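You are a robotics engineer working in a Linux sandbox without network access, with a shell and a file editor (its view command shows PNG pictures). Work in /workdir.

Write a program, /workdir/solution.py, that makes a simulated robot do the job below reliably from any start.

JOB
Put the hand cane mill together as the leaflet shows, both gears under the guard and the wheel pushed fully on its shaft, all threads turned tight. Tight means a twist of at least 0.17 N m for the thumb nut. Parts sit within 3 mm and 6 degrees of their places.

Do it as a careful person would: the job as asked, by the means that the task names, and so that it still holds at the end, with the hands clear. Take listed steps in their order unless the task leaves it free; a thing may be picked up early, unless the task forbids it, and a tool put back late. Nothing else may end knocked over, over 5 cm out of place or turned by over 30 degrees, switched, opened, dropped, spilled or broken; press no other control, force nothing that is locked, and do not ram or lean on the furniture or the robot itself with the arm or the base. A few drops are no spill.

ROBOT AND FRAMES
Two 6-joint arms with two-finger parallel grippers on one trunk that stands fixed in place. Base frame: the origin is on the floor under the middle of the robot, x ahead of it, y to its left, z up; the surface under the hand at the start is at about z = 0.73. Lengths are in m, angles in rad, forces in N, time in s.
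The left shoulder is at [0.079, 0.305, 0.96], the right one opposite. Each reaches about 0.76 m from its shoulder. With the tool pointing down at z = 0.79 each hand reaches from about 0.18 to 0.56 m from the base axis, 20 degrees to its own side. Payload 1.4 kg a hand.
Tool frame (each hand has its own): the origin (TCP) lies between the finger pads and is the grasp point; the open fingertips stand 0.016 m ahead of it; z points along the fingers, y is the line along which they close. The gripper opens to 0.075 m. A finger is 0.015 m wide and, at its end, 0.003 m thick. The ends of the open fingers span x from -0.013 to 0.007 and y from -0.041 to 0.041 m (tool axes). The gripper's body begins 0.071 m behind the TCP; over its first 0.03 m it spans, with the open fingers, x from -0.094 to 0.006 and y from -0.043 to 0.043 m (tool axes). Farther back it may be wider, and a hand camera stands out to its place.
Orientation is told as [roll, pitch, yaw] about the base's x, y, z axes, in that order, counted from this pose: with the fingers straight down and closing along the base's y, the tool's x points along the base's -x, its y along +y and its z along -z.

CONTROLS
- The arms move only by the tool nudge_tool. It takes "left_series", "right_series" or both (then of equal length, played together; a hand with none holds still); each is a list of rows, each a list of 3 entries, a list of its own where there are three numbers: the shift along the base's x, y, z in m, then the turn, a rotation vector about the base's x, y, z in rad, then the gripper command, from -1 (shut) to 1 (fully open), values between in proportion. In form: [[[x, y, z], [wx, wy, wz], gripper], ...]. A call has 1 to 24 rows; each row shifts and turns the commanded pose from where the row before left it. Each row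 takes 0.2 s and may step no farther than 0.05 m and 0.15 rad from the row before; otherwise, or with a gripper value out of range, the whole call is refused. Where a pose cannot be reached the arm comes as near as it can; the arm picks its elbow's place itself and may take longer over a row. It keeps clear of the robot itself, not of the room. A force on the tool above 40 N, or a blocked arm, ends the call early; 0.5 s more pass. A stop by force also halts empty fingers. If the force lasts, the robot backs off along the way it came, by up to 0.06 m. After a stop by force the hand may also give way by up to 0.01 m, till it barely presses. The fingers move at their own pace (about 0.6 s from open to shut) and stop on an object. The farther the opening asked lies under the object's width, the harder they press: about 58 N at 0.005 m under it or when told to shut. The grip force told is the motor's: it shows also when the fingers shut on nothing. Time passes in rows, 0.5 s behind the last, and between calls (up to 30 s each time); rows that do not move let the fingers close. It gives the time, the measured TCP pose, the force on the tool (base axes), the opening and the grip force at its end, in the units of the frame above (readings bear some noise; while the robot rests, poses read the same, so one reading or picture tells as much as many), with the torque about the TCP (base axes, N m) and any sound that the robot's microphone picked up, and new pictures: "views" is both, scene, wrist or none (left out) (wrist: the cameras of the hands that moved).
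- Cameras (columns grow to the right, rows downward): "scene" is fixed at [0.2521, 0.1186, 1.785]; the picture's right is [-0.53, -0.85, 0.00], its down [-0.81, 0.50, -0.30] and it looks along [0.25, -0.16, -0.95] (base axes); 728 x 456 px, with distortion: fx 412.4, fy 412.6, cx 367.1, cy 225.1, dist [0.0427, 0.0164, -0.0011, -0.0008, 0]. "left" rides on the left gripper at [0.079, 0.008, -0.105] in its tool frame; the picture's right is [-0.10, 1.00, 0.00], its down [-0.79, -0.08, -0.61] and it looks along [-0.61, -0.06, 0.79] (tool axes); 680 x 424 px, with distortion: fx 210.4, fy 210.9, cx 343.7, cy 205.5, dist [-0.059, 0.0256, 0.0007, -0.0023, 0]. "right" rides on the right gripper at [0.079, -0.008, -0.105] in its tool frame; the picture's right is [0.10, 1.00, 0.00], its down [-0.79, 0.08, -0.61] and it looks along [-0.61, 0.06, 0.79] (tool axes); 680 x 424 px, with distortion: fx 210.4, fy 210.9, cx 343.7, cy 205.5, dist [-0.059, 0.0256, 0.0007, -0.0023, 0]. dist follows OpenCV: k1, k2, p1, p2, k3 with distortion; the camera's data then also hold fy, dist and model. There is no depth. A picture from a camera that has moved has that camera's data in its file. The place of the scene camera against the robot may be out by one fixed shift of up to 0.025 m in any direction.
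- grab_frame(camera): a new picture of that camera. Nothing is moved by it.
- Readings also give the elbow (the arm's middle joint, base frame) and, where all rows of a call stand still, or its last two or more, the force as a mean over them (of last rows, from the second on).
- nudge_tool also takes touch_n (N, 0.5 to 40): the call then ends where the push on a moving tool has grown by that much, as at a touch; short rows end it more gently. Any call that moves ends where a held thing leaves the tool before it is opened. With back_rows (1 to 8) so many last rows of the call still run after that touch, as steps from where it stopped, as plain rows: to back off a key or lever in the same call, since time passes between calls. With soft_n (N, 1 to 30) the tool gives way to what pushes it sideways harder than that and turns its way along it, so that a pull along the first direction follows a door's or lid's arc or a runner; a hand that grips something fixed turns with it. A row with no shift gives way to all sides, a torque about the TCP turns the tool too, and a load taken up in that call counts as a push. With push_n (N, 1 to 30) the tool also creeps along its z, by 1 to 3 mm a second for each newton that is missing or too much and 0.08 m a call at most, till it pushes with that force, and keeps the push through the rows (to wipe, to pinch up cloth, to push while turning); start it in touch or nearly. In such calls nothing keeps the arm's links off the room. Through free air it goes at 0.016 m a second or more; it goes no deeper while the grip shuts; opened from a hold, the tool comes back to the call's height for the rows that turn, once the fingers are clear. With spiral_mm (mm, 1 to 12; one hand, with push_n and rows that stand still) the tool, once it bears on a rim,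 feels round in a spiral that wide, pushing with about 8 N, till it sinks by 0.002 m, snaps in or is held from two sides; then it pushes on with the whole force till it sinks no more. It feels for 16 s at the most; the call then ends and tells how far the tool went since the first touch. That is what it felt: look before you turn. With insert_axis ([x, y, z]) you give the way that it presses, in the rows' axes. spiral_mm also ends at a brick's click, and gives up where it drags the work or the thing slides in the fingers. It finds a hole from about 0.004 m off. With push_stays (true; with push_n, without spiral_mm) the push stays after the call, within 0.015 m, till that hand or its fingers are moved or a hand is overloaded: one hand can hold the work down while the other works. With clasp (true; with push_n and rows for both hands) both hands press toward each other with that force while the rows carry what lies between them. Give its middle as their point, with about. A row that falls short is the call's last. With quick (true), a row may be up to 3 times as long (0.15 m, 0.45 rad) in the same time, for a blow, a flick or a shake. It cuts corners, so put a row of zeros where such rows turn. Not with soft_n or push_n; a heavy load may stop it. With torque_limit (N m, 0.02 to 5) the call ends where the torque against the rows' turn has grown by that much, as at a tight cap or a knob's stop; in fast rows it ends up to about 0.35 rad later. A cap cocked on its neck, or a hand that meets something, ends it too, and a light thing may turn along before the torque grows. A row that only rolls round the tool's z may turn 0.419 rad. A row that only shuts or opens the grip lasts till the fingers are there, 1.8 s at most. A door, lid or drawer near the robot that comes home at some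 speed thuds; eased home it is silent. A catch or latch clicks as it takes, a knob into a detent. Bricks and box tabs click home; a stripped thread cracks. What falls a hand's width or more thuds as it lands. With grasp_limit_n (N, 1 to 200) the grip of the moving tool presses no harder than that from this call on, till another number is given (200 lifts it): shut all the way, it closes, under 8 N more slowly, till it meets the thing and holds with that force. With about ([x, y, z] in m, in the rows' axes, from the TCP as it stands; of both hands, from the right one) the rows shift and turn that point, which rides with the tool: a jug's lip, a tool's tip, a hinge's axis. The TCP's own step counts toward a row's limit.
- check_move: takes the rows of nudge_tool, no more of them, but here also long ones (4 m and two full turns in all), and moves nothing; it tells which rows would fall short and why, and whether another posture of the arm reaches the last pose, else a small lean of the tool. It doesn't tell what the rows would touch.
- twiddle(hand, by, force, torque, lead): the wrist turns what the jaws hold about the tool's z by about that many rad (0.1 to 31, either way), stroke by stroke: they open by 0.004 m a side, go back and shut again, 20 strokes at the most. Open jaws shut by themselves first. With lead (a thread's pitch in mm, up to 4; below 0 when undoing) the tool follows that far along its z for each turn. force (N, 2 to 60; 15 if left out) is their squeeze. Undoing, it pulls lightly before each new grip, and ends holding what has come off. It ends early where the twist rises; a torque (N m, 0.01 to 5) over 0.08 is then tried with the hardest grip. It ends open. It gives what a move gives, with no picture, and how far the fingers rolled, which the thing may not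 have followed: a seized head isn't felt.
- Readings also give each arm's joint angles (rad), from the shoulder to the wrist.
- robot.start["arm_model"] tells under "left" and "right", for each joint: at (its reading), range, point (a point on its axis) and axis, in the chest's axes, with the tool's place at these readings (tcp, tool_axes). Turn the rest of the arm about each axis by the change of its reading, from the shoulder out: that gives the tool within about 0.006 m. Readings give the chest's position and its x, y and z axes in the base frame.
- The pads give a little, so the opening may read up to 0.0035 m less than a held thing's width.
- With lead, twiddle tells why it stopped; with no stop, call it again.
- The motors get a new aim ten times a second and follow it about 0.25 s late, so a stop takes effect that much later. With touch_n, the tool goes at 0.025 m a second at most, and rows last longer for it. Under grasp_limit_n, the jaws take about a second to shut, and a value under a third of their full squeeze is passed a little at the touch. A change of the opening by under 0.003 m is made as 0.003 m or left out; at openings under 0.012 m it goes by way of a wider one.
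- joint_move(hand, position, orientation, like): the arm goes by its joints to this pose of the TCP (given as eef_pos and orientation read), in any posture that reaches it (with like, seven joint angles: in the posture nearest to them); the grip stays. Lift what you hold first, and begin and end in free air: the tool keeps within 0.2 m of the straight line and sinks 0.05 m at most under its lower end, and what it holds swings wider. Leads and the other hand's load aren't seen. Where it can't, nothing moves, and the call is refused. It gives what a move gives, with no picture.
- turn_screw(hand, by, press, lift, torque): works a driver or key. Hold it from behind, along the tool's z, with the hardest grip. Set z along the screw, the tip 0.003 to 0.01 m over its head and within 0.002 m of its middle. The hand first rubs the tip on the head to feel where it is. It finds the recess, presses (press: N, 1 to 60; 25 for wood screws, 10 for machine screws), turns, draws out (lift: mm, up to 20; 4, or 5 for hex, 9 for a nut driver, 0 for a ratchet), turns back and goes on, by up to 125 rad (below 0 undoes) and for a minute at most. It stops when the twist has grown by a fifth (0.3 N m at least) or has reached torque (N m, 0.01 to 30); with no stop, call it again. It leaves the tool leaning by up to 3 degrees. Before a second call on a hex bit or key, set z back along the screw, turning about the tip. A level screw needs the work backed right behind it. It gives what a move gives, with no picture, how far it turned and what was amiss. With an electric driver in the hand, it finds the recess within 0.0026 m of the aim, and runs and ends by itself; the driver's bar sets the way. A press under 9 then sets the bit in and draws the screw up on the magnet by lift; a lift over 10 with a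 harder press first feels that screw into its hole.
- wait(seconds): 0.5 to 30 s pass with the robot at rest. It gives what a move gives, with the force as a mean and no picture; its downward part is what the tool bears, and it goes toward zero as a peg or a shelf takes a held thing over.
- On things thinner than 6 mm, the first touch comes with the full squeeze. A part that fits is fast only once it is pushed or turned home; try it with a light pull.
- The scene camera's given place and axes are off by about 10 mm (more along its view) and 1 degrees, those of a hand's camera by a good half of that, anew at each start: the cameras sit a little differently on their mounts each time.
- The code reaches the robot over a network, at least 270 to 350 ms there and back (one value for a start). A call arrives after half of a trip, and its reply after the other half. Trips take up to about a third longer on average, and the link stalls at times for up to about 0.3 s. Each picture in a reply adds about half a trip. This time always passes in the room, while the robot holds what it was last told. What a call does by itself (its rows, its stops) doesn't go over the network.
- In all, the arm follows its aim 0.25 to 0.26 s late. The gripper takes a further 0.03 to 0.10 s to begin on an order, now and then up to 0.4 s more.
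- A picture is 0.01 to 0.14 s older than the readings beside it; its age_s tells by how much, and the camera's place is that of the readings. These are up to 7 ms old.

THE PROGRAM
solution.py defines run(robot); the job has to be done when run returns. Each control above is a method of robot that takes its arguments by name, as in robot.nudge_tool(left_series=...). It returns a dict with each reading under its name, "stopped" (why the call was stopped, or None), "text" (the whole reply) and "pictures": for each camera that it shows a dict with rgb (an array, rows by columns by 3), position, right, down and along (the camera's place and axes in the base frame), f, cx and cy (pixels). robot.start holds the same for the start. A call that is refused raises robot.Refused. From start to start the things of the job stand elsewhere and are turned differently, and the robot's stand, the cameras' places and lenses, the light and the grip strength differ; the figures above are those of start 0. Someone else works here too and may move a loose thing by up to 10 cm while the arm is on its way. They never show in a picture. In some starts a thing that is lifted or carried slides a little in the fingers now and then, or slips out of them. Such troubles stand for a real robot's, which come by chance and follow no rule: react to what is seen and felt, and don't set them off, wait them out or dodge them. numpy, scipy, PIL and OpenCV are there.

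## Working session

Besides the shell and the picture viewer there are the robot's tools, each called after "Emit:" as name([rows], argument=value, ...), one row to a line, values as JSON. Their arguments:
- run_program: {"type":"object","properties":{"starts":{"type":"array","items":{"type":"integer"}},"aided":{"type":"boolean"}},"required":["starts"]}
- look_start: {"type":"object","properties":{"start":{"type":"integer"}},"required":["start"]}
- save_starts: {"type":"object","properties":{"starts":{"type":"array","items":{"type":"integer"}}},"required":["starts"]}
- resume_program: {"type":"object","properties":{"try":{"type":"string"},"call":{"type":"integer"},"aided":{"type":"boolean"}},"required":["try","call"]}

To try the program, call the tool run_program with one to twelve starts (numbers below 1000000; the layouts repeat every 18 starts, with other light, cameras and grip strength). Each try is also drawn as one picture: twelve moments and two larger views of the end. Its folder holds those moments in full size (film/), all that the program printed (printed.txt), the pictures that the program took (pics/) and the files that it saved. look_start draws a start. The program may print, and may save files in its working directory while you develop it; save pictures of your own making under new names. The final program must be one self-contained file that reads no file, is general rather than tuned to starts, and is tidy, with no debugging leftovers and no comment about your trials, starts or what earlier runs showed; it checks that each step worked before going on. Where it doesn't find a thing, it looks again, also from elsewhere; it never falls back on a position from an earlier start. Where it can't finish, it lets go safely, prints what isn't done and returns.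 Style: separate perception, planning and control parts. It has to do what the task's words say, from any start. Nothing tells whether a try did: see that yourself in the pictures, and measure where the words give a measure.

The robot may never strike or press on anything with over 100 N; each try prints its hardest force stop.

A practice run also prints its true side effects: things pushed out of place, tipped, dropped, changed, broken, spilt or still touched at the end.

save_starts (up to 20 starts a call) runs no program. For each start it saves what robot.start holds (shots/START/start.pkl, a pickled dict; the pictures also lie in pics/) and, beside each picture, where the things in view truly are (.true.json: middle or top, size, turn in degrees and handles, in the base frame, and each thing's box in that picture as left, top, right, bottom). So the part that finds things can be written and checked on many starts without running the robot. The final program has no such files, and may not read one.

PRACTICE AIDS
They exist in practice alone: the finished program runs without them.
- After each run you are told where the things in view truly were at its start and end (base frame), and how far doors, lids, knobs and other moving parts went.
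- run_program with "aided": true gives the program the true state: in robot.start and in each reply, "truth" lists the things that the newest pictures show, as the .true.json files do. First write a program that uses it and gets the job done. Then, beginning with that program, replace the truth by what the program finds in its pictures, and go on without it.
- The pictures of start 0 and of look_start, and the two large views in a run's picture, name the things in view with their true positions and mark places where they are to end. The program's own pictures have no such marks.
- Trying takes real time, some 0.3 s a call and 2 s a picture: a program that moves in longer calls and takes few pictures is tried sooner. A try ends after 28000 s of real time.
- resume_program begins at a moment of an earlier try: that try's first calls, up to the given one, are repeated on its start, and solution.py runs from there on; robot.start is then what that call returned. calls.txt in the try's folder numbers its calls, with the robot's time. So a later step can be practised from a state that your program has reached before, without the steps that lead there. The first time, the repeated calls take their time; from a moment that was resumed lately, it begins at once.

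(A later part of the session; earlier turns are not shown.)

```bash
cd /workdir && wc -l src/*.py dev/*.py && cat src/g_planner.py
```

```text
   298 src/a_geom.py
   224 src/b_models.py
   235 src/c_vision.py
    94 src/d_chain.py
   141 src/e_estimate.py
   372 src/f_world.py
   586 src/g_planner.py
   186 src/h_arm.py
   446 src/i_skills.py
   228 src/j_job.py
    21 dev/armfit.py
    78 dev/ba.py
    56 dev/base.py
     5 dev/build.py
     7 dev/ed.py
    30 dev/ex1.py
    24 dev/ex10.py
    12 dev/ex11.py
    27 dev/ex12.py
    68 dev/ex2.py
    58 dev/ex3.py
    39 dev/ex4.py
    25 dev/ex5.py
    28 dev/ex6.py
     9 dev/ex7.py
    18 dev/ex8.py
    17 dev/ex9.py
    12 dev/full.py
    10 dev/gauge.py
    76 dev/handfit.py
    21 dev/inhand.py
    66 dev/lib.py
    15 dev/lint.py
    42 dev/load.py
    84 dev/models.py
    22 dev/replay.py
    37 dev/rev.py
    22 dev/slips.py
   110 dev/wrap.py
  3849 total


# ======================================================================================
# Planning: free space
# ======================================================================================
ATTITUDES = np.array([turns(Z, azimuth * DEG) @ turns(Y, -tilt * DEG) @ TOOL_DOWN @ turns(Z, roll * DEG)
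                      for tilt in range(0, 70, 11) for azimuth in range(0, 360, 20 if tilt else 360)
                      for roll in range(0, 360, 30 if tilt else 10)])


def hand_points(openings, fine):
    """Points on the hand, in the tool's frame, for each opening."""
    half = np.asarray(openings, float)[..., None, None] / 2 * Y
    rigid = np.vstack([PALM.skin(8 if fine else 18), CAMERA_STALK.skin(12 if fine else 22)])
    fingers = [shape.skin(5 if fine else 11) + side * half for shape, side in zip(FINGER_HULLS, (1, -1))]
    return np.concatenate(fingers + [np.broadcast_to(rigid, half.shape[:-2] + rigid.shape)], axis=-2)


class Space:
    """The solids that the robot keeps clear of, over the table and short of what stands behind the trays."""

    def __init__(self, solids, back=np.inf, floor=TABLE):
        self.solids, self.back, self.floor = list(solids), back, floor
        corners = [apply(T, shape.vertices) for shape, T in self.solids]
        self.boxes = [np.float32([v.min(0) - FAR_ENOUGH, v.max(0) + FAR_ENOUGH]) for v in corners]

    def plus(self, solids):
        return Space(self.solids + list(solids), self.back, self.floor)

    def gap(self, points):
        """The least clearance of each set of points; points has the shape (sets, points, 3)."""
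        gap = np.full(len(points), FAR_ENOUGH)
        if not len(points):
            return gap
        axes = np.ascontiguousarray(np.moveaxis(points, -1, 0), np.float32)
        low, high = axes.min(2).T, axes.max(2).T
        gap = np.minimum(gap, np.minimum(low[:, 2] - self.floor, self.back - high[:, 0]))
        for (shape, T), (a, b) in zip(self.solids, self.boxes):
            sets = np.flatnonzero((low < b).all(1) & (high > a).all(1) & (gap > -2 * MM))
            x, y, z = axes[:, sets]
            i, j = np.nonzero((x > a[0]) & (x < b[0]) & (y > a[1]) & (y < b[1]) & (z > a[2]) & (z < b[2]))
            if len(i):
                np.minimum.at(gap, sets[i], shape.distance(apply(inv(T), points[sets[i], j])))
        return gap

    def hand_gap(self, tools, openings, fine=True):
        openings = np.broadcast_to(openings, len(tools))
        return np.concatenate([np.zeros(0)] + [
            self.gap(apply(tools[i:i + 200], hand_points(openings[i:i + 200], fine))) for i in range(0, len(tools), 200)])

    def arm_gap(self, chain, q):
        links = chain.links(q)
        return self.gap(np.concatenate([apply(links[k], ARM_LINKS[k].skin(28)) for k in (1, 2)], axis=1))

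    def whole_gap(self, chain, q, opening):
        return min(self.hand_gap(chain.tool(q[None]), opening, False)[0], self.arm_gap(chain, q[None])[0])


def free_space(world, tool=None, skip=()):
    """The space among the things that no hand holds; for a given tool, also around the other arm and its load."""
    solids = [(body.kind.shape, body.pose) for body in world.known()
              if body not in skip and not (body.held and tool in (None, body.parent))]
    solids += [solid for other in world.tools.values() if tool not in (None, other) for solid in other.solids()]
    return Space(solids + [(TRUNK, SAME), (MAST, SAME)], world.back_edge() + 0.035)


def beside_parked(space, arms):
    """For each arm, the space that is left to it while the other is parked."""
    return [space.plus(solid for other in arms if other is not arm for solid in other.tool.solids(other.tool.home))
            for arm in arms]


class Ground:
    """The bare table top between the trays' outer edges, as a map of distances from what stands on it."""
    CELL = 2 * MM
    CORNER = np.array([0.1, -0.9])

    def __init__(self, space, trays):
        edges = np.vstack([apply(tray.pose, tray.kind.shape.vertices) for tray in trays])[:, 1]
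        (x0, y0), (x1, y1) = self._cells(np.array([[NEAR_EDGE, edges.min() + 0.02], [space.back, edges.max() - 0.02]]))
        bare = np.zeros((900, 450), np.uint8)
        bare[y0:y1, x0:x1] = 1
        for shape, T in space.solids:
            corners = apply(T, shape.vertices)
            if corners[:, 2].min() < TABLE + 0.04:
                cv2.fillConvexPoly(bare, cv2.convexHull(self._cells(corners)), 0)
        self.distances = self.CELL * (cv2.distanceTransform(bare, cv2.DIST_L2, 5)
                                      - cv2.distanceTransform(1 - bare, cv2.DIST_L2, 5))

    def _cells(self, points):
        return np.clip(np.round((points[..., :2] - self.CORNER) / self.CELL), 0, [449, 899]).astype(np.int32)

    def room(self, points):
        cells = self._cells(points)
        return self.distances[cells[..., 1], cells[..., 0]]

    def spots(self, radius, count=10):
        """Well spread places with room for a thing of that radius and for the fingers."""
        grid = ground((NEAR_EDGE, 0.62), (-0.5, 0.51), 0.01)
        grid = grid[self.room(grid) > radius + 0.016]
        spots, apart = [], np.full(len(grid), 0.11)
        while len(spots) < count and apart.max(initial=0) > 0.04:
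            spots.append(grid[np.argmax(apart - 0.15 * norm((grid - (0.34, 0, TABLE)) * (2, 0.6, 0)))])
            apart = np.minimum(apart, norm(grid - spots[-1]))
        return spots


def line(T, shift, spacing=0.016):
    """Poses along a straight way that starts shift away from T and ends at T."""
    return shifted(T, np.linspace(1, 0, int(np.ceil(norm(shift) / spacing)) + 1)[:, None] * shift)


def polyline(T, shifts):
    """Poses along a way that leads through the shifts from T and ends at T."""
    corners = np.vstack([shifts, np.zeros(3)])
    return np.concatenate([line(shifted(T, b), a - b)[:-1] for a, b in zip(corners, corners[1:])] + [T[None]])


def posture_line(q0, q1, spacing=0.035):
    return q0 + np.linspace(0, 1, int(abs(q1 - q0).max() / spacing) + 2)[:, None] * (q1 - q0)


def find_path(chain, space, start, goal, opening, load, margin=16 * MM):
    """Postures from start to goal that keep the arm and its load (points in the tool's frame) clear, or None."""
    points = np.vstack([hand_points(opening, False), load])

    def gaps(q):
        return np.minimum(space.gap(apply(chain.tool(q), points)), space.arm_gap(chain, q))

    ends = np.array([start, goal])
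    allowance = gaps(ends) - 2.5 * MM
    marks = apply(chain.tool(ends), [(0, 0, 0), (0, 0, -0.12)])

    def free(a, b):
        q = posture_line(a, b)
        away = norm(apply(chain.tool(q), [(0, 0, 0), (0, 0, -0.12)])[:, None] - marks).min(2)
        need = np.minimum((allowance + 0.25 * np.maximum(away - 6 * MM, 0)).min(1), margin)
        return all((gaps(q[k::3]) >= need[k::3]).all() for k in (1, 2, 0))

    if free(start, goal):
        return [start, goal]
    raise_arm = np.array([0, -1.0, 0.35, 0.65, 0, 0])
    trees = [[[start]], [[goal]]]
    for attempt in range(400):
        side = attempt % 2
        level = min(attempt / 40, 1.0)
        branch = trees[side][0 if attempt < 30 else RANDOM.integers(len(trees[side]))]
        via = (branch[-1] + (ends[1 - side] - branch[-1]) * RANDOM.choice([0, 0.15, 0.3, 0.5])
               + raise_arm * RANDOM.uniform(0.06, 0.25 + 0.5 * level)
               + RANDOM.standard_normal(6) * RANDOM.uniform(0, 0.4) * level ** 2)
        via = np.clip(via, chain.low + 5 * DEG, chain.high - 5 * DEG)
        if chain.reach(via) < chain.LEAST_REACH or not free(branch[-1], via):
            continue
        trees[side].append(branch + [via])
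        for other in sorted(trees[1 - side], key=lambda b: len(b) + norm(b[-1] - via))[:4]:
            if free(via, other[-1]):
                path = branch + [via] + other[::-1]
                return path[::-1] if side else path
    return None


def way_out(chain, space, T, openings, back=Z):
    """The opening, and the straight shift between T and the free air, with which the empty hand is clearest."""
    options = []
    steps = np.arange(0, 0.15, 0.008)
    for direction in (back, -T[:3, 2], unit(back - T[:3, 2]), Z):
        tools = shifted(T, steps[:, None] * direction)
        within = np.cumprod(chain.room(chain.solve(tools)).min(1) > 3 * DEG).sum()
        for opening in openings if within > 3 else ():
            gaps = space.hand_gap(tools[:within], opening)
            gaps[0] = space.hand_gap(tools[[0] * 4], np.linspace(openings[-1], opening, 4)).min()
            end = 3 + np.argmax(np.minimum(gaps[3:], 13 * MM) - 0.02 * abs(steps[3:within] - 0.04))
            least = np.minimum(gaps[:end + 1], 6 * MM)
            options.append((least.min() + 0.3 * least.mean() + 0.2 * min(gaps[end], 13 * MM) - 0.004 * steps[end]
                            - 1e-5 * len(options), opening, steps[end] * direction))
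    return max(options, key=lambda option: option[0])[1:] if options else (openings[-1], np.zeros(3))


def lifting_way(space, shape, T, leads):
    """The way, ending at T, along which a thing best comes free: straight up, or through the shifts in leads."""
    def merit_of(way):
        gaps = space.gap(apply(way, shape.skin(6)))
        return min(gaps[0], 8 * MM) + 3 * min(gaps[:-1].min() + 2 * MM, 0) - 1e-5 * len(way)

    return max([line(T, height * Z) for height in (0.04, 0.07, 0.1, 0.13)] + [polyline(T, leads)] * bool(len(leads)), key=merit_of)


def viewpoints(arms, space, point, standoff, used=()):
    """Yields arms with free tool poses, best first, whose cameras have a clear and new view of the point."""
    R, far = np.tile(ATTITUDES, (4, 1, 1)), np.repeat([1, 1.4, 1.9, 2.6], len(ATTITUDES))
    tools = pose(point - R[:, :, 2] * (standoff * far)[:, None], R)
    eyes = apply(tools, [EYE])[:, 0]
    rays = unit(point - eyes)
    worth = 1.5 * np.log(far) + ramp(-rays[:, 2], 0.8, 0.4) + sum(2 * ramp(rays @ ray, 0.75, 1) for ray in used)
    postures = [arm.chain.solve(tools) for arm in arms]
    costs = np.array([worth + arm.chain.strain(q) + 0.15 * np.nan_to_num(norm(q - arm.tool.q))
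                      for arm, q in zip(arms, postures)])
    for a, k in zip(*np.unravel_index(np.argsort(costs, axis=None)[:600], costs.shape)):
        if np.isfinite(costs[a, k]) and space.whole_gap(arms[a].chain, postures[a][k], FULL_OPENING) > 20 * MM:
            solids = [(shape, shifted(T, -eyes[k])) for shape, T in space.solids]
            if first_hits(solids, rays[k:k + 1])[0][0] > norm(point - eyes[k]) - 0.03:
                yield arms[a], tools[k]


# ======================================================================================
# Planning: grasps and regrasps
# ======================================================================================
SITE_X, SITE_YAW = 0.34, -60 * DEG


class Grasps:
    """All the ways in which the hand can hold one kind of thing: tool poses in its frame, with widths and costs.

    They are sorted into families: grasps that are the same but for a symmetry of the thing.
    """
    known = {}

    @classmethod
    def of(cls, kind):
        if kind not in cls.known:
            cls.known[kind] = cls(kind)
        return cls.known[kind]

    def __init__(self, kind):
        around = turns(Y, np.arange(0, 360, 6) * DEG)
        around = np.concatenate([around, HALF_TURNS['z'] @ around])
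        R = np.concatenate([aligning(Y, grip.axis) @ around for grip in kind.grips])
        centres, _, widths, costs = (np.repeat(np.array(v), len(around), axis=0) for v in zip(*kind.grips))
        poses = pose(centres - R @ PAD, R)
        keep = np.flatnonzero(Space([(kind.shape, SAME)], floor=-np.inf).hand_gap(poses, ajar(widths), False) > 0.8 * MM)
        family = self._families(kind, poses[keep])
        keep = keep[np.argsort(family)]
        self.family = np.unique(np.sort(family), return_inverse=True)[1]
        self.starts = np.flatnonzero(np.diff(self.family, prepend=-1))
        self.poses, self.widths = poses[keep], widths[keep]
        pad = np.array(list(itertools.product(np.linspace(-7, 6, 6), [0], np.linspace(-10, 12, 9)))) * MM
        depth = np.maximum(self.widths / 2 - 1.2 * MM, 0)[:, None, None] * Y
        touch = np.min([kind.shape.contains(apply(self.poses, pad + side * depth).reshape(-1, 3))
                        .reshape(len(keep), -1).mean(1) for side in (1, -1)], axis=0)
        lever = norm(np.cross(centres[keep] - kind.shape.middle, R[keep, :, 1]))
        self.costs = costs[keep] + ramp(touch, 0.6, 0.0) ** 2 + min(kind.mass, 0.5) * lever / 0.012

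    @staticmethod
    def _families(kind, poses):
        def features(T):
            return (T[:, :3] * [1, 1, 1, 30]).reshape(len(T), -1)

        tree, family = cKDTree(features(poses)), np.arange(len(poses))
        for twin in kind.twins:
            distance, index = tree.query(features(twin @ poses), distance_upper_bound=0.02)
            family = np.where(np.isfinite(distance), np.minimum(family, index), family)
        return family

    def by_family(self, costs):
        return np.minimum.reduceat(costs, self.starts, axis=-1)


def ajar(width):
    """The least opening with which the fingers pass a thing of that width."""
    return np.clip(width + 7 * MM, 12.5 * MM, FULL_OPENING)


def clearance_cost(gap):
    return np.where(gap > 0.8 * MM, 3 * ramp(gap, 7 * MM, 0) ** 2 + 0.3 * ramp(gap, 15 * MM, 0), np.inf)


def posture_costs(chain, way, grasps):
    """Strain of the arm on a way of a thing with each grasp; inf where it cannot follow."""
    cost = np.full(len(grasps), np.inf)
    downward = -grasps[:, :3, 2] @ way[-1, 2, :3]
    left = np.flatnonzero(downward > -0.15)
    q = chain.solve(way[-1] @ grasps[left])
    strain = chain.strain(q)
    left, q, strain = (v[np.isfinite(strain)] for v in (left, q, strain))
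    far = chain.solve(way[0] @ grasps[left])
    cost[left] = np.where(abs(far - q).max(-1) < 1.2, np.maximum(strain, chain.strain(far)), np.inf)
    return cost + 0.3 * ramp(downward, 0.9, 0.0)


def way_gaps(chain, space, kind, way, grasps, widths):
    """The hand's clearance along a way of a thing, if it can also get out from where the way ends."""
    openings, ends = ajar(widths), way[-1] @ grasps
< truncated lines 324-378 >
...e(0, 360, 30) * DEG) @ T[:3, :3])
    lowest = apply(poses[0], kind.shape.vertices)[:, 2].min()
    return [Goal(line(shifted(P, spot - np.r_[apply(P, kind.shape.middle)[:2], lowest]), 0.035 * Z)) for spot in spots for P in poses]


class Stops:
    """Goals of one thing, with the cost of each grasp there for each arm. Collisions are checked on demand."""

    def __init__(self, arms, space, kind, goals, added=0.0):
        self.arms, self.kind, self.goals, self.grasps = arms, kind, goals, Grasps.of(kind)
        self.spaces = beside_parked(space, arms)
        poses, levels = self.grasps.poses, {}
        self.costs = np.full((len(arms), len(goals), len(poses)), np.inf, np.float32)
        for j, goal in enumerate(goals):
            T = goal.way[-1]
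            key = tuple(T[2].round(5))
            if key not in levels:
                levels[key] = Space([]).hand_gap(T @ poses, self.grasps.widths, False) > 0.8 * MM
            usable = levels[key] & (-poses[:, :3, 2] @ (way_back(goal.way) @ T[:3, :3]) >= np.cos(goal.lean))
            for a, arm in enumerate(arms):
                self.costs[a, j, usable] = posture_costs(arm.chain, goal.way, poses[usable]) + goal.cost
            if goal.rest is not None:
                usable = np.isfinite(self.costs[:, j]).any(0)
                self.costs[:, j, usable] += 2 * blindness(space, kind.shape, goal.mouth, poses[usable]) ** 2
        self.costs += self.grasps.costs / 2 + added
        self.checked = np.zeros(self.costs.shape, bool)
        self.best = self.grasps.by_family(self.costs)

    def member(self, a, j, family):
        members = np.flatnonzero(self.grasps.family == family)
        return members[self.costs[a, j, members].argmin()]

    def confirm(self, a, j, family, elsewhere):
        """Whether the family's best grasp is known to be free. If not, checks a batch of the most promising."""
        if self.checked[a, j, self.member(a, j, family)]:
            return True
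        total = np.where(self.checked[a, j], np.inf, self.costs[a, j] + elsewhere[self.grasps.family])
        batch = np.argsort(total)[:min(16 + self.checked[a, j].sum(), np.isfinite(total).sum())]
        self.costs[a, j, batch] += clearance_cost(way_gaps(self.arms[a].chain, self.spaces[a], self.kind, self.goals[j].way,
                                                           self.grasps.poses[batch], self.grasps.widths[batch]))
        self.checked[a, j, batch] = True
        self.best[a, j] = self.grasps.by_family(self.costs[a, j])
        return False


class Router:
    """Finds how to bring a thing from where it lies to a goal, by way of regrasps on the table if need be."""
    LEG_COST = 3.0

    def __init__(self, arms, space, kind, lift, goals, spots, shunned=0.0):
        self.arms, self.space, self.kind, self.spots = arms, space, kind, spots
        self.first = Stops(arms, space, kind, [Goal(lift)], shunned)
        self.last = Stops(arms, space, kind, goals)

    def first_leg(self):
        """The first leg of the cheapest route, or None."""
        cost, hops = self._search(self._direct)
        if cost > 2 * self.LEG_COST and np.isfinite(self.first.best).any() and self.kind.beds and self.spots:
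            self.between = Stops(self.arms, self.space, self.kind, table_goals(self.kind, self.spots))
            cost, hops = min((cost, hops), self._search(self._by_stopovers), key=lambda route: route[0])
        self.cost, self.hops = cost, hops
        if not hops:
            return None
        a, family, _, (stops, j) = hops[0]
        grasps, goal = stops.grasps, stops.goals[j]
        taken, left = self.first.member(a, 0, family), stops.member(a, j, family)
        twin = grasps.poses[left] @ inv(grasps.poses[taken])
        goal = goal._replace(way=goal.way @ twin, rest=None if goal.rest is None else goal.rest @ twin)
        return Leg(self.arms[a], grasps.poses[taken], grasps.widths[taken], goal)

    def _direct(self):
        total = self.first.best + self.last.best
        a, j, family = np.unravel_index(total.argmin(), total.shape)
        return total[a, j, family], [(a, family, (self.first, 0), (self.last, j))]

    def _by_stopovers(self):
        table, finish = self.between.best, self.last.best.min(1)
        holding, trail, best = self.first.best[:, 0], [], (np.inf, [])
        for depth in (1, 2, 3):
            arrive = (holding[:, None] + table).transpose(1, 0, 2).reshape(table.shape[1], -1)
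            regrasp = (arrive.min(1) + self.LEG_COST)[None, :, None] + table
            holding = regrasp.min(1)
            trail.append((arrive.argmin(1), regrasp.argmin(1)))
            total = holding + finish
            if total.min() < best[0]:
                a, family = np.unravel_index(total.argmin(), total.shape)
                target, hops = (self.last, self.last.best[a, :, family].argmin()), []
                for came_with, taken_from in trail[::-1]:
                    origin = (self.between, taken_from[a, family])
                    hops.append((a, family, origin, target))
                    target, (a, family) = origin, np.unravel_index(came_with[origin[1]], total.shape)
                best = total.min(), [(a, family, (self.first, 0), target)] + hops[::-1]
            if best[0] < (depth + 2) * self.LEG_COST:
                break
        return best

    @staticmethod
    def _search(cheapest):
        """Checks the cheapest route for collisions, batch by batch, until it has passed all checks."""
        for _ in range(500):
            cost, hops = cheapest()
            if not np.isfinite(cost):
                break
            visits = [(a, family, here, there) for a, family, *ends in hops for here, there in (ends, ends[::-1])]
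            visits.sort(key=lambda visit: len(visit[2][0].goals))
            if all(stops.confirm(a, j, family, other.best[a, k]) for a, family, (stops, j), (other, k) in visits):
                return cost, hops
        return np.inf, []


def slanted_leg(arms, space, kind, lift):
    """A way to take a thing that no square grasp reaches: closed on at a slant, it swivels or wedges in the fingers."""
    grasps, thing, skin = Grasps.of(kind), Space([(kind.shape, SAME)], floor=-np.inf), kind.shape.skin(3)
    picks = RANDOM.integers(len(grasps.poses), size=40000)
    slants = RANDOM.uniform(-0.85, 0.85, (len(picks), 3)) * (1, 0.06, 1)
    poses = grasps.poses[picks] @ pose(PAD, Rotation.from_rotvec(slants).as_matrix()) @ pose(-PAD)
    legs = []
    for arm, room in zip(arms, beside_parked(space, arms)):
        costs = posture_costs(arm.chain, lift, poses) + 4 * norm(slants) ** 2 + grasps.costs[picks] / 2
        left = np.argsort(costs)[:min(np.isfinite(costs).sum(), 5000)]
        left = left[room.hand_gap(lift[-1] @ poses[left], ajar(grasps.widths[picks[left]]), False) > 2.5 * MM][:400]
        points = apply(inv(poses[left]), skin)
        between = (abs(points[..., 0]) < 11 * MM) & (abs(points[..., 2] - 3 * MM) < 13 * MM)
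        widths = 2 * abs(points[..., 1] * between).max(1, initial=0)
        gaps = np.minimum(thing.hand_gap(poses[left], ajar(widths)) + MM,
                          way_gaps(arm.chain, room, kind, lift, poses[left], widths) - MM)
        legs += [(cost, Leg(arm, poses[k], width, None, True))
                 for cost, k, width in zip(costs[left] + clearance_cost(gaps), left, widths) if np.isfinite(cost)]
    return min(legs, key=lambda leg: leg[0])[1] if legs else None


def work_site(floor):
    """A place for the frame near the robot's middle, turned so that the hands reach all its seats."""
    sites = np.array([flat_pose(SITE_X, y, TABLE, SITE_YAW) for y in sorted(np.arange(-0.2, 0.2, 0.01), key=abs)])
    return sites[np.minimum(floor.room(apply(sites, FRAME.shape.skin(10))).min(1), 0.015).argmax()]


def frame_path(floor, start, goal):
    """Poses by which the frame can go over the bare table from start to goal, as short and as clear as can be."""
    outline = thinned(FRAME.shape.skin(8) * (1, 1, 0), 0.008)
    outline = outline[(abs(outline[:, :2]) > FRAME.shape.high[:2] - 4 * MM).any(1)]
    first = np.r_[start[:2, 3], heading(start)]
    last = np.r_[goal[:2, 3], first[2] + wrap(heading(goal) - first[2])]
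    shares = np.linspace(0, 1, 14)[1:, None]
    vias, spread = np.array([first + (last - first) * k / 4 for k in (1, 2, 3)]), np.array([0.07, 0.06, 0.6])
    for _ in range(12):
        tries = vias + RANDOM.standard_normal((200, 3, 3)) * spread * np.linspace(0, 1, 200)[:, None, None]
        corners = np.concatenate([np.tile(first, (200, 1, 1)), tries, np.tile(last, (200, 1, 1))], axis=1)
        ways = (corners[:, :-1, None] + np.diff(corners, axis=1)[:, :, None] * shares).reshape(200, -1, 3)
        poses = pose(np.dstack([ways[..., :2], np.full(ways.shape[:2], TABLE)]), turns(Z, ways[..., 2]))
        lengths = norm(np.diff(ways, axis=1, prepend=corners[:, :1]) * (1, 1, 0.1))
        crowding = np.maximum(0.022 - floor.room(apply(poses, outline)).min(-1), 0) / 0.02
        turning = abs(np.diff(ways[..., 2], prepend=first[2])) * ramp(abs(ways[..., 0] - 0.39), 0.03, 0.2)
        best = np.argmin((lengths * (1 + 12 * crowding ** 2 + 3 * lengths) + 0.15 * turning).sum(1))
        vias, spread = tries[best], 0.75 * spread
    return np.concatenate([start[None], poses[best]])


def carrying_legs(arms, space, path):
    """For each arm a grasp on a post, such that together they carry the frame as far along the path as they can."""
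    grasps = Grasps.of(FRAME)
    usable = np.flatnonzero((grasps.poses[:, 2, 2] < -0.3)
                            & (Space([(FRAME.shape, SAME)], floor=-1).hand_gap(grasps.poses, grasps.widths + 0.014) > 4 * MM))
    poses, widths = grasps.poses[usable], grasps.widths[usable] + 0.02
    strains = []
    for arm in arms:
        q = arm.chain.solve(path[:, None] @ poses)
        strain = np.maximum(arm.chain.strain(q), arm.chain.strain(arm.chain.solve(shifted(path[:, None] @ poses, 0.035 * Z))))
        strain[1:][~(abs(np.diff(q, axis=0)).max(-1) < 0.5)] = np.inf
        strains.append(np.maximum.accumulate(strain))
    counts = np.minimum((strains[0] < 1.3).sum(0)[:, None], (strains[1] < 1.3).sum(0))
    done = np.r_[0, np.cumsum([norm(step_between(A, B) * (1, 1, 0, 0, 0, 0.15)) for A, B in zip(path, path[1:])])]
    left, right = np.indices(counts.shape)
    middles = (poses[left, :2, 3] + poses[right, :2, 3]) / 2
    costs = (20 * norm(middles) + strains[0][counts - 1, left] + strains[1][counts - 1, right]
             + 2 * (poses[left, 2, 2] + poses[right, 2, 2]) + 0.15 * RANDOM.random(counts.shape))
    costs[abs(middles[..., 0]) > 0.02] = np.inf
    unfinished = np.r_[[np.inf] * 4, 30 * (done[-1] - done[3:-1]) + 2, 0]
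    hopes, apart, best = costs + unfinished[counts], {}, (np.inf, None)
    for i, j in zip(*np.unravel_index(np.argsort(hopes, axis=None), hopes.shape)):
        if hopes[i, j] >= best[0] - 1:
            break
        if i not in apart:
            hand = Space(hand_solids(poses[i], widths[i], FINGER_HULLS) + [(CAMERA_STALK, poses[i])], floor=-1)
            apart[i] = np.isfinite(hopes[i])
            apart[i][apart[i]] = hand.hand_gap(poses[apart[i]], widths[apart[i]], False) > 0.016
        count = _clear_together(arms, space, path[:counts[i, j]], poses[[i, j]], widths[[i, j]]) if apart[i][j] else 0
        if costs[i, j] + unfinished[count] < best[0]:
            best = costs[i, j] + unfinished[count], [Leg(arm, poses[g], grasps.widths[usable[g]], Goal(path[:count]))
                                                     for arm, g in zip(arms, (i, j))]
    return best[1]


def _clear_together(arms, space, way, grasps, openings):
    """For how many poses of the way the arms keep clear of the room and, truly and by their readings, of each other."""
    count = 0
    for k in np.linspace(0, len(way) - 1, len(way) // 6 + 2).astype(int):
        true = [arm.chain.solve(way[k] @ grasp) for arm, grasp in zip(arms, grasps)]
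        read = [arm.tool.reading_for(q) for arm, q in zip(arms, true)]
        for postures, margin in ((read, 0.018), (true, 0.013)):
            for this, other in ((0, 1), (1, 0)):
                room = Space(arms[other].tool.solids(postures[other], openings[other]))
                if room.whole_gap(arms[this].chain, postures[this], openings[this]) < margin:
                    return count
        if min(space.whole_gap(arm.chain, q, opening) for arm, q, opening in zip(arms, true, openings)) < 0.015:
            return count
        count = k + 1
    return count


def pushing_pose(arms, space, shape, target, point, direction, across, opening, distance):
    """The arm, and the pose of its hand, that ends a push at a point of a thing that has then come to target.

    The fingertips stand side by side along across.
    """
    ahead = np.c_[np.cross(across, direction), across, direction]
    tilted = turns(across, np.arange(-75, 76, 5) * DEG) @ ahead
    R = np.concatenate([tilted, tilted @ HALF_TURNS['z']])
    tools = pose(point - R @ FINGERTIP, R)
    costs = np.array([np.maximum(*(arm.chain.strain(arm.chain.solve(shifted(tools, -d * direction))) for d in (0, distance)))
                      + 0.1 * np.nan_to_num(norm(arm.chain.solve(tools) - arm.tool.q)) for arm in arms])
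    costs += 2 * (1 - R[:, :, 2] @ unit(direction - Z))
    thing, backs = Space([(shape, target)], floor=-np.inf), np.arange(0, 14, 0.5) * MM
    for a, k in zip(*np.unravel_index(np.argsort(costs, axis=None)[:np.isfinite(costs).sum()], costs.shape)):
        clear = thing.hand_gap(shifted(tools[k], -backs[:, None] * direction), opening) > 0
        T = shifted(tools[k], -backs[clear.argmax()] * direction)
        if clear.any() and space.hand_gap(line(T, -distance * direction, 0.008), opening).min() > 2 * MM:
            return arms[a], T
    return None, None


def reachable_goal(arm, space, kind, goals, grasp, width):
    """A good one of the goals for a thing that is already in the hand, or None."""
    costs = np.array([goal.cost + 0.2 * RANDOM.random() + posture_costs(arm.chain, goal.way, grasp[None])[0] for goal in goals])
    for j in np.argsort(costs)[:np.isfinite(costs).sum()]:
        goal = goals[j]
        if (-(goal.way[-1] @ grasp)[:3, 2] @ way_back(goal.way) > np.cos(min(goal.lean + 3 * DEG, np.pi))
                and way_gaps(arm.chain, space, kind, goal.way, grasp[None], np.array([width]))[0] > 0):
            return goal
    return None


def twisting_pose(arms, point):
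    """The arm and the pose, pointing straight down with its pads at the point, that leave the wrist most room to roll."""
    tools = pose(point + PAD, turns(Z, np.arange(0, 360, 5) * DEG) @ TOOL_DOWN)
    postures = [arm.chain.solve(tools) for arm in arms]
    costs = np.array([arm.chain.strain(q) + np.nan_to_num(abs(q[:, 5]) + 0.2 * norm(q - arm.tool.q))
                      for arm, q in zip(arms, postures)])
    a, k = np.unravel_index(costs.argmin(), costs.shape)
    return arms[a], tools[k]
```

```bash
cd /workdir && sed -n 230,292p src/g_planner.py; cat src/j_job.py
```

```text
        keep = np.flatnonzero(Space([(kind.shape, SAME)], floor=-np.inf).hand_gap(poses, ajar(widths), False) > 0.8 * MM)
        family = self._families(kind, poses[keep])
        keep = keep[np.argsort(family)]
        self.family = np.unique(np.sort(family), return_inverse=True)[1]
        self.starts = np.flatnonzero(np.diff(self.family, prepend=-1))
        self.poses, self.widths = poses[keep], widths[keep]
        pad = np.array(list(itertools.product(np.linspace(-7, 6, 6), [0], np.linspace(-10, 12, 9)))) * MM
        depth = np.maximum(self.widths / 2 - 1.2 * MM, 0)[:, None, None] * Y
        touch = np.min([kind.shape.contains(apply(self.poses, pad + side * depth).reshape(-1, 3))
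                        .reshape(len(keep), -1).mean(1) for side in (1, -1)], axis=0)
        lever = norm(np.cross(centres[keep] - kind.shape.middle, R[keep, :, 1]))
        self.costs = costs[keep] + ramp(touch, 0.6, 0.0) ** 2 + min(kind.mass, 0.5) * lever / 0.012

    @staticmethod
    def _families(kind, poses):
        def features(T):
            return (T[:, :3] * [1, 1, 1, 30]).reshape(len(T), -1)

        tree, family = cKDTree(features(poses)), np.arange(len(poses))
        for twin in kind.twins:
            distance, index = tree.query(features(twin @ poses), distance_upper_bound=0.02)
            family = np.where(np.isfinite(distance), np.minimum(family, index), family)
        return family

    def by_family(self, costs):
        return np.minimum.reduceat(costs, self.starts, axis=-1)


def ajar(width):
    """The least opening with which the fingers pass a thing of that width."""
    return np.clip(width + 7 * MM, 12.5 * MM, FULL_OPENING)


def clearance_cost(gap):
    return np.where(gap > 0.8 * MM, 3 * ramp(gap, 7 * MM, 0) ** 2 + 0.3 * ramp(gap, 15 * MM, 0), np.inf)


def posture_costs(chain, way, grasps):
    """Strain of the arm on a way of a thing with each grasp; inf where it cannot follow."""
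    cost = np.full(len(grasps), np.inf)
    downward = -grasps[:, :3, 2] @ way[-1, 2, :3]
    left = np.flatnonzero(downward > -0.15)
    q = chain.solve(way[-1] @ grasps[left])
    strain = chain.strain(q)
    left, q, strain = (v[np.isfinite(strain)] for v in (left, q, strain))
    far = chain.solve(way[0] @ grasps[left])
    cost[left] = np.where(abs(far - q).max(-1) < 1.2, np.maximum(strain, chain.strain(far)), np.inf)
    return cost + 0.3 * ramp(downward, 0.9, 0.0)


def way_gaps(chain, space, kind, way, grasps, widths):
    """The hand's clearance along a way of a thing, if it can also get out from where the way ends."""
    openings, ends = ajar(widths), way[-1] @ grasps
    gap = space.hand_gap(ends, openings, fine=False)
    for k, T in enumerate(way[::-1]):
        left = np.flatnonzero(gap > 0)
        tools = T @ grasps[left]
        gap[left] = np.minimum(gap[left], space.hand_gap(tools, openings[left]))
        if k in (0, len(way) - 1):
            gap[left] = np.minimum(gap[left], space.arm_gap(chain, chain.solve(tools)) - 6 * MM)
    space, shut_in = space.plus([(kind.shape, way[-1])]), gap > 0
    for directions in (np.tile(way_back(way), (len(ends), 1)), -ends[:, :3, 2]):
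        left = np.flatnonzero(shut_in)


# ======================================================================================
# The job
# ======================================================================================
Deviation = namedtuple('Deviation', 'rest shift short aside turn')


def deviation(frame, body, seat):
    """How a part differs from the nearest like pose of its seat, in the frame's axes."""
    kind, T = body.kind, inv(frame.pose) @ body.pose
    rests, spin = seat.pose @ kind.twins, Z if kind is WHEEL else kind.spin
    rest = rests[np.argmax(np.einsum('kij,ij->k', rests[:, :3, :3], T[:3, :3]))]
    if spin is not None:
        rest = pose(rest[:3, 3], aligning(T[:3, :3] @ spin, rest[:3, :3] @ spin) @ T[:3, :3])
    shift = apply(T, kind.shape.middle) - apply(rest, kind.shape.middle)
    out = unit(np.array(seat.lead[-1], float)) if seat.depth else Z
    return Deviation(rest, shift, shift @ out, norm(shift - shift @ out * out), norm(rotvec(rest[:3, :3].T @ T[:3, :3])))


def is_home(kind, off):
    """Whether a part is home. A seat guides a part that is fully in, but for the pan, which has play all round."""
    if kind is PAN:
        return off.short < 1.6 * MM and off.turn < 3 * DEG and (off.aside < 2.1 * MM or norm(off.shift[:2] * (0.3, 1)) < 1.3 * MM)
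    return -5 * MM < off.short < 1.9 * MM and off.aside < 3.8 * MM and off.turn < 5 * DEG


class Job(Worker):
    """Goes through the leaflet, step by step."""

    def __init__(self, robot):
        super().__init__(robot)
        self.vain_searches = Counter()

    def choose(self, seat):
        """The spare part that best suits a seat: the right way up, and on the seat's side."""
        world = self.world
        side = np.sign((world.frame.pose[:3, :3] @ seat.pose[:3, 3])[1])
        spare = [body for body in world.parts if body.kind is seat.kind and not body.seat]
        return max(spare, key=lambda body: body.pose[2, 2] * seat.pose[2, 2] + side * body.pose[1, 3] - 9 * body.lost)

    def goals(self, seat, twins):
        """The ways into a seat. The wheel's hole has to line up with the flats of its shaft."""
        rests = self.world.shaft.local @ ON_SHAFT if seat.kind is WHEEL else seat.pose @ twins
        return seat_goals(seat, self.world.frame.pose, rests)

    def spots(self, body):
        return Ground(free_space(self.world, skip=[body]), self.world.trays).spots(body.kind.shape.radius)

    def find_strays(self):
        """Looks for whatever has gone from its place, so that the hands keep clear of it."""
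        if self.world.frame.lost:
            self.locate_frame()
        for body in self.world.parts:
            if body.lost and self.vain_searches[body] < 2 and not any(arm.load for arm in self.arms):
                self.vain_searches[body] += 1
                self.locate(body)
                del self.vain_searches[body]

    def recover(self, trouble):
        """Notes what has slipped out of the hands."""
        print(f'Trying again: {trouble}.')
        for arm in self.arms:
            if arm.emptied:
                arm.load.lost = True
                self.world.release(arm.load)
                self.look(arm.side)

    def place_frame(self):
        """Stands the frame where the hands reach all round it."""
        world, frame = self.world, self.world.frame
        for _ in range(10):
            try:
                self.find_strays()
                space = free_space(world, skip=[frame])
                floor = Ground(space, world.trays)
                site = work_site(floor)
                step = step_between(frame.pose, site)
                if norm(step[:2]) < 0.02 and abs(step[5]) < 7 * DEG:
                    return
                legs = carrying_legs(self.arms, space, frame_path(floor, frame.pose, site))
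                if legs is None:
                    raise Trouble('the hands cannot carry the frame')
                self.carry_frame(legs)
            except Trouble as trouble:
                self.recover(trouble)
        raise Trouble('the frame could not be stood in front of the robot')

    def fetch(self, body, seat, tried):
        """Picks a part up with the first grasp of its best route to the seat, and gives the goals of that leg."""
        if seat.kind is WHEEL:
            self.read_shaft()
        frame, poses, space = self.world.frame, Grasps.of(body.kind).poses, free_space(self.world, skip=[body])
        shunned = sum(1.5 * np.exp(-(norm((poses - grasp)[:, :3].reshape(-1, 12)) / 0.6) ** 2) for grasp in tried)
        leads, shift = np.array(seat.lead) * MM, deviation(frame, body, seat).shift
        leads = leads[norm(leads) > norm(shift) + 5 * MM] - shift
        lift = lifting_way(space, body.kind.shape, body.pose, leads @ frame.pose[:3, :3].T)
        leg = Router(self.arms, space, body.kind, lift, self.goals(seat, SAME[None]), self.spots(body), shunned).first_leg()
        leg = leg or slanted_leg(self.arms, space, body.kind, lift)
        if leg is None:
            body.lost = True
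            raise Trouble(f'there is no way to bring the {body.kind.name} to its seat')
        tried.append(leg.grasp)
        self.pick(body, leg, lift)
        return [leg.goal] if leg.goal else []

    def deliver(self, arm, seat=None, planned=()):
        """Takes the held part to the planned goal or, if the grasp has changed too much, to the next best."""
        body, kind = arm.load, arm.load.kind
        space, grasp = free_space(self.world, arm.tool), inv(body.local)
        choices = [table_goals(kind, self.spots(body)), hanging_goals(kind, body.pose, self.spots(body))]
        if body.lost:
            choices.reverse()
        elif planned:
            choices = [planned, self.goals(seat, kind.twins)] + choices
        for goals in choices:
            goal = reachable_goal(arm, space, kind, goals, grasp, arm.held_width)
            if goal:
                return self.set_down(arm, goal.way) if goal.rest is None else self.insert(arm, seat, goal)
        raise Trouble(f'there is no place to put the {kind.name} down')

    def examine(self, body, seat):
        """How a part that has been put in sits. What looks wrong from the hand is looked at from elsewhere too."""
        shifts = {body: [scatter(1.5, 2), scatter((1, 1, 7), 2, body.local[:3, :3]), scatter(6, 8)]}
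        arm = min(self.arms, key=lambda arm: norm((arm.tool.pose - body.pose)[:3, 3]))
        fits, used, offs = self.look(arm.side, shifts), [unit(middle_of(body) - apply(arm.tool.pose, EYE))], []
        while True:
            found = fits.get(body, NO_FIT)
            if credible(found) and found.count > 30:
                offs.append(deviation(self.world.frame, body, seat))
                if is_home(body.kind, offs[-1]) or len(offs) > 1 or offs[-1].aside > 12 * MM or body.kind is NUT:
                    return offs[-1]
            if len(used) > 3:
                break
            fits, ray = self.inspect(middle_of(body), 0.08, used, shifts)
            used.append(ray)
        if not offs:
            body.lost = True
            raise Trouble(f'the {body.kind.name} is not in its seat')
        return offs[-1]

    def finish(self, body, seat):
        """Brings a part that has been put in fully home, if a push or a twist can. Tells whether it is home."""
        for attempt in range(5):
            off = self.examine(body, seat)
            place = apply(body.local, body.kind.shape.middle)
            if body.kind is NUT:
                on_stud = off.aside < 4 * MM and off.short < 12 * MM and off.turn < 20 * DEG
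                if on_stud:
                    self.tighten(body, seat)
                return on_stud
            if is_home(body.kind, off):
                return True
            if body.kind is PAN and off.turn < 15 * DEG and abs(off.shift[0]) < 8 * MM and attempt < 4:
                side = np.sign(off.shift[1])
                distance = abs(off.shift[1]) + (attempt > 0 and off.short > 1.6 * MM) * MM
                self.push(body, distance, place + (0, side * 49 * MM, 3 * MM), -side * Y, X, 0.04)
            elif body.kind in (HALF, DOUBLE) and off.aside < 4 * MM and off.turn < 8 * DEG and attempt < 2:
                self.push(body, off.short + MM, place + body.kind.shape.high[2] * Z - 3 * MM * Z, -Z, Y, 0.017)
            else:
                break
        return False

    def install(self, seat):
        """Works at one step of the leaflet till its part is home."""
        world, body, planned, tried = self.world, self.choose(seat), [], []
        for _ in range(24):
            try:
                self.find_strays()
                arm = next((arm for arm in self.arms if arm.load), None)
                if arm:
                    goals, planned = planned, []
                    self.deliver(arm, seat, goals)
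                    continue
                if body.lost:
                    body = self.choose(seat)
                if body.lost:
                    break
                if body.parent is world.frame and self.finish(body, seat):
                    world.constrain(world.frame, body, deviation(world.frame, body, seat).rest, scatter(1.0, 1.0))
                    body.seat = seat
                    return
                planned = self.fetch(body, seat, tried)
            except Trouble as trouble:
                self.recover(trouble)
        raise Trouble(f'the {body.kind.name} could not be put in')

    def review(self):
        """Looks once more at the parts that nothing holds, and puts right what has shifted."""
        for body in self.world.parts:
            if body.kind in (CHUTE, GUARD, WHEEL):
                seat, body.seat = body.seat, None
                self.install(seat)

    def assemble(self):
        self.survey()
        self.place_frame()
        for seat in LEAFLET:
            self.install(seat)
        self.review()

    def stand_down(self):
        """Puts down what the hands hold, and takes them clear."""
        for _ in range(6):
            try:
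                for arm in self.arms:
                    if arm.load:
                        self.deliver(arm)
                return self.use(None)
            except Trouble as trouble:
                self.recover(trouble)
        for arm in self.arms:
            if arm.load and arm.tool.pose[2, 3] < TABLE + 0.06:
                arm.open(FULL_OPENING)

    def undone(self):
        return [seat.kind.name for seat in LEAFLET if not any(body.seat is seat for body in self.world.parts)]


def run(robot):
    job = Job(robot)
    try:
        job.assemble()
    except Trouble as trouble:
        print(f'Giving up: {trouble}.')
    finally:
        job.stand_down()
    print(f'Not put in: {", ".join(job.undone())}.' if job.undone() else 'The mill is put together.')
```

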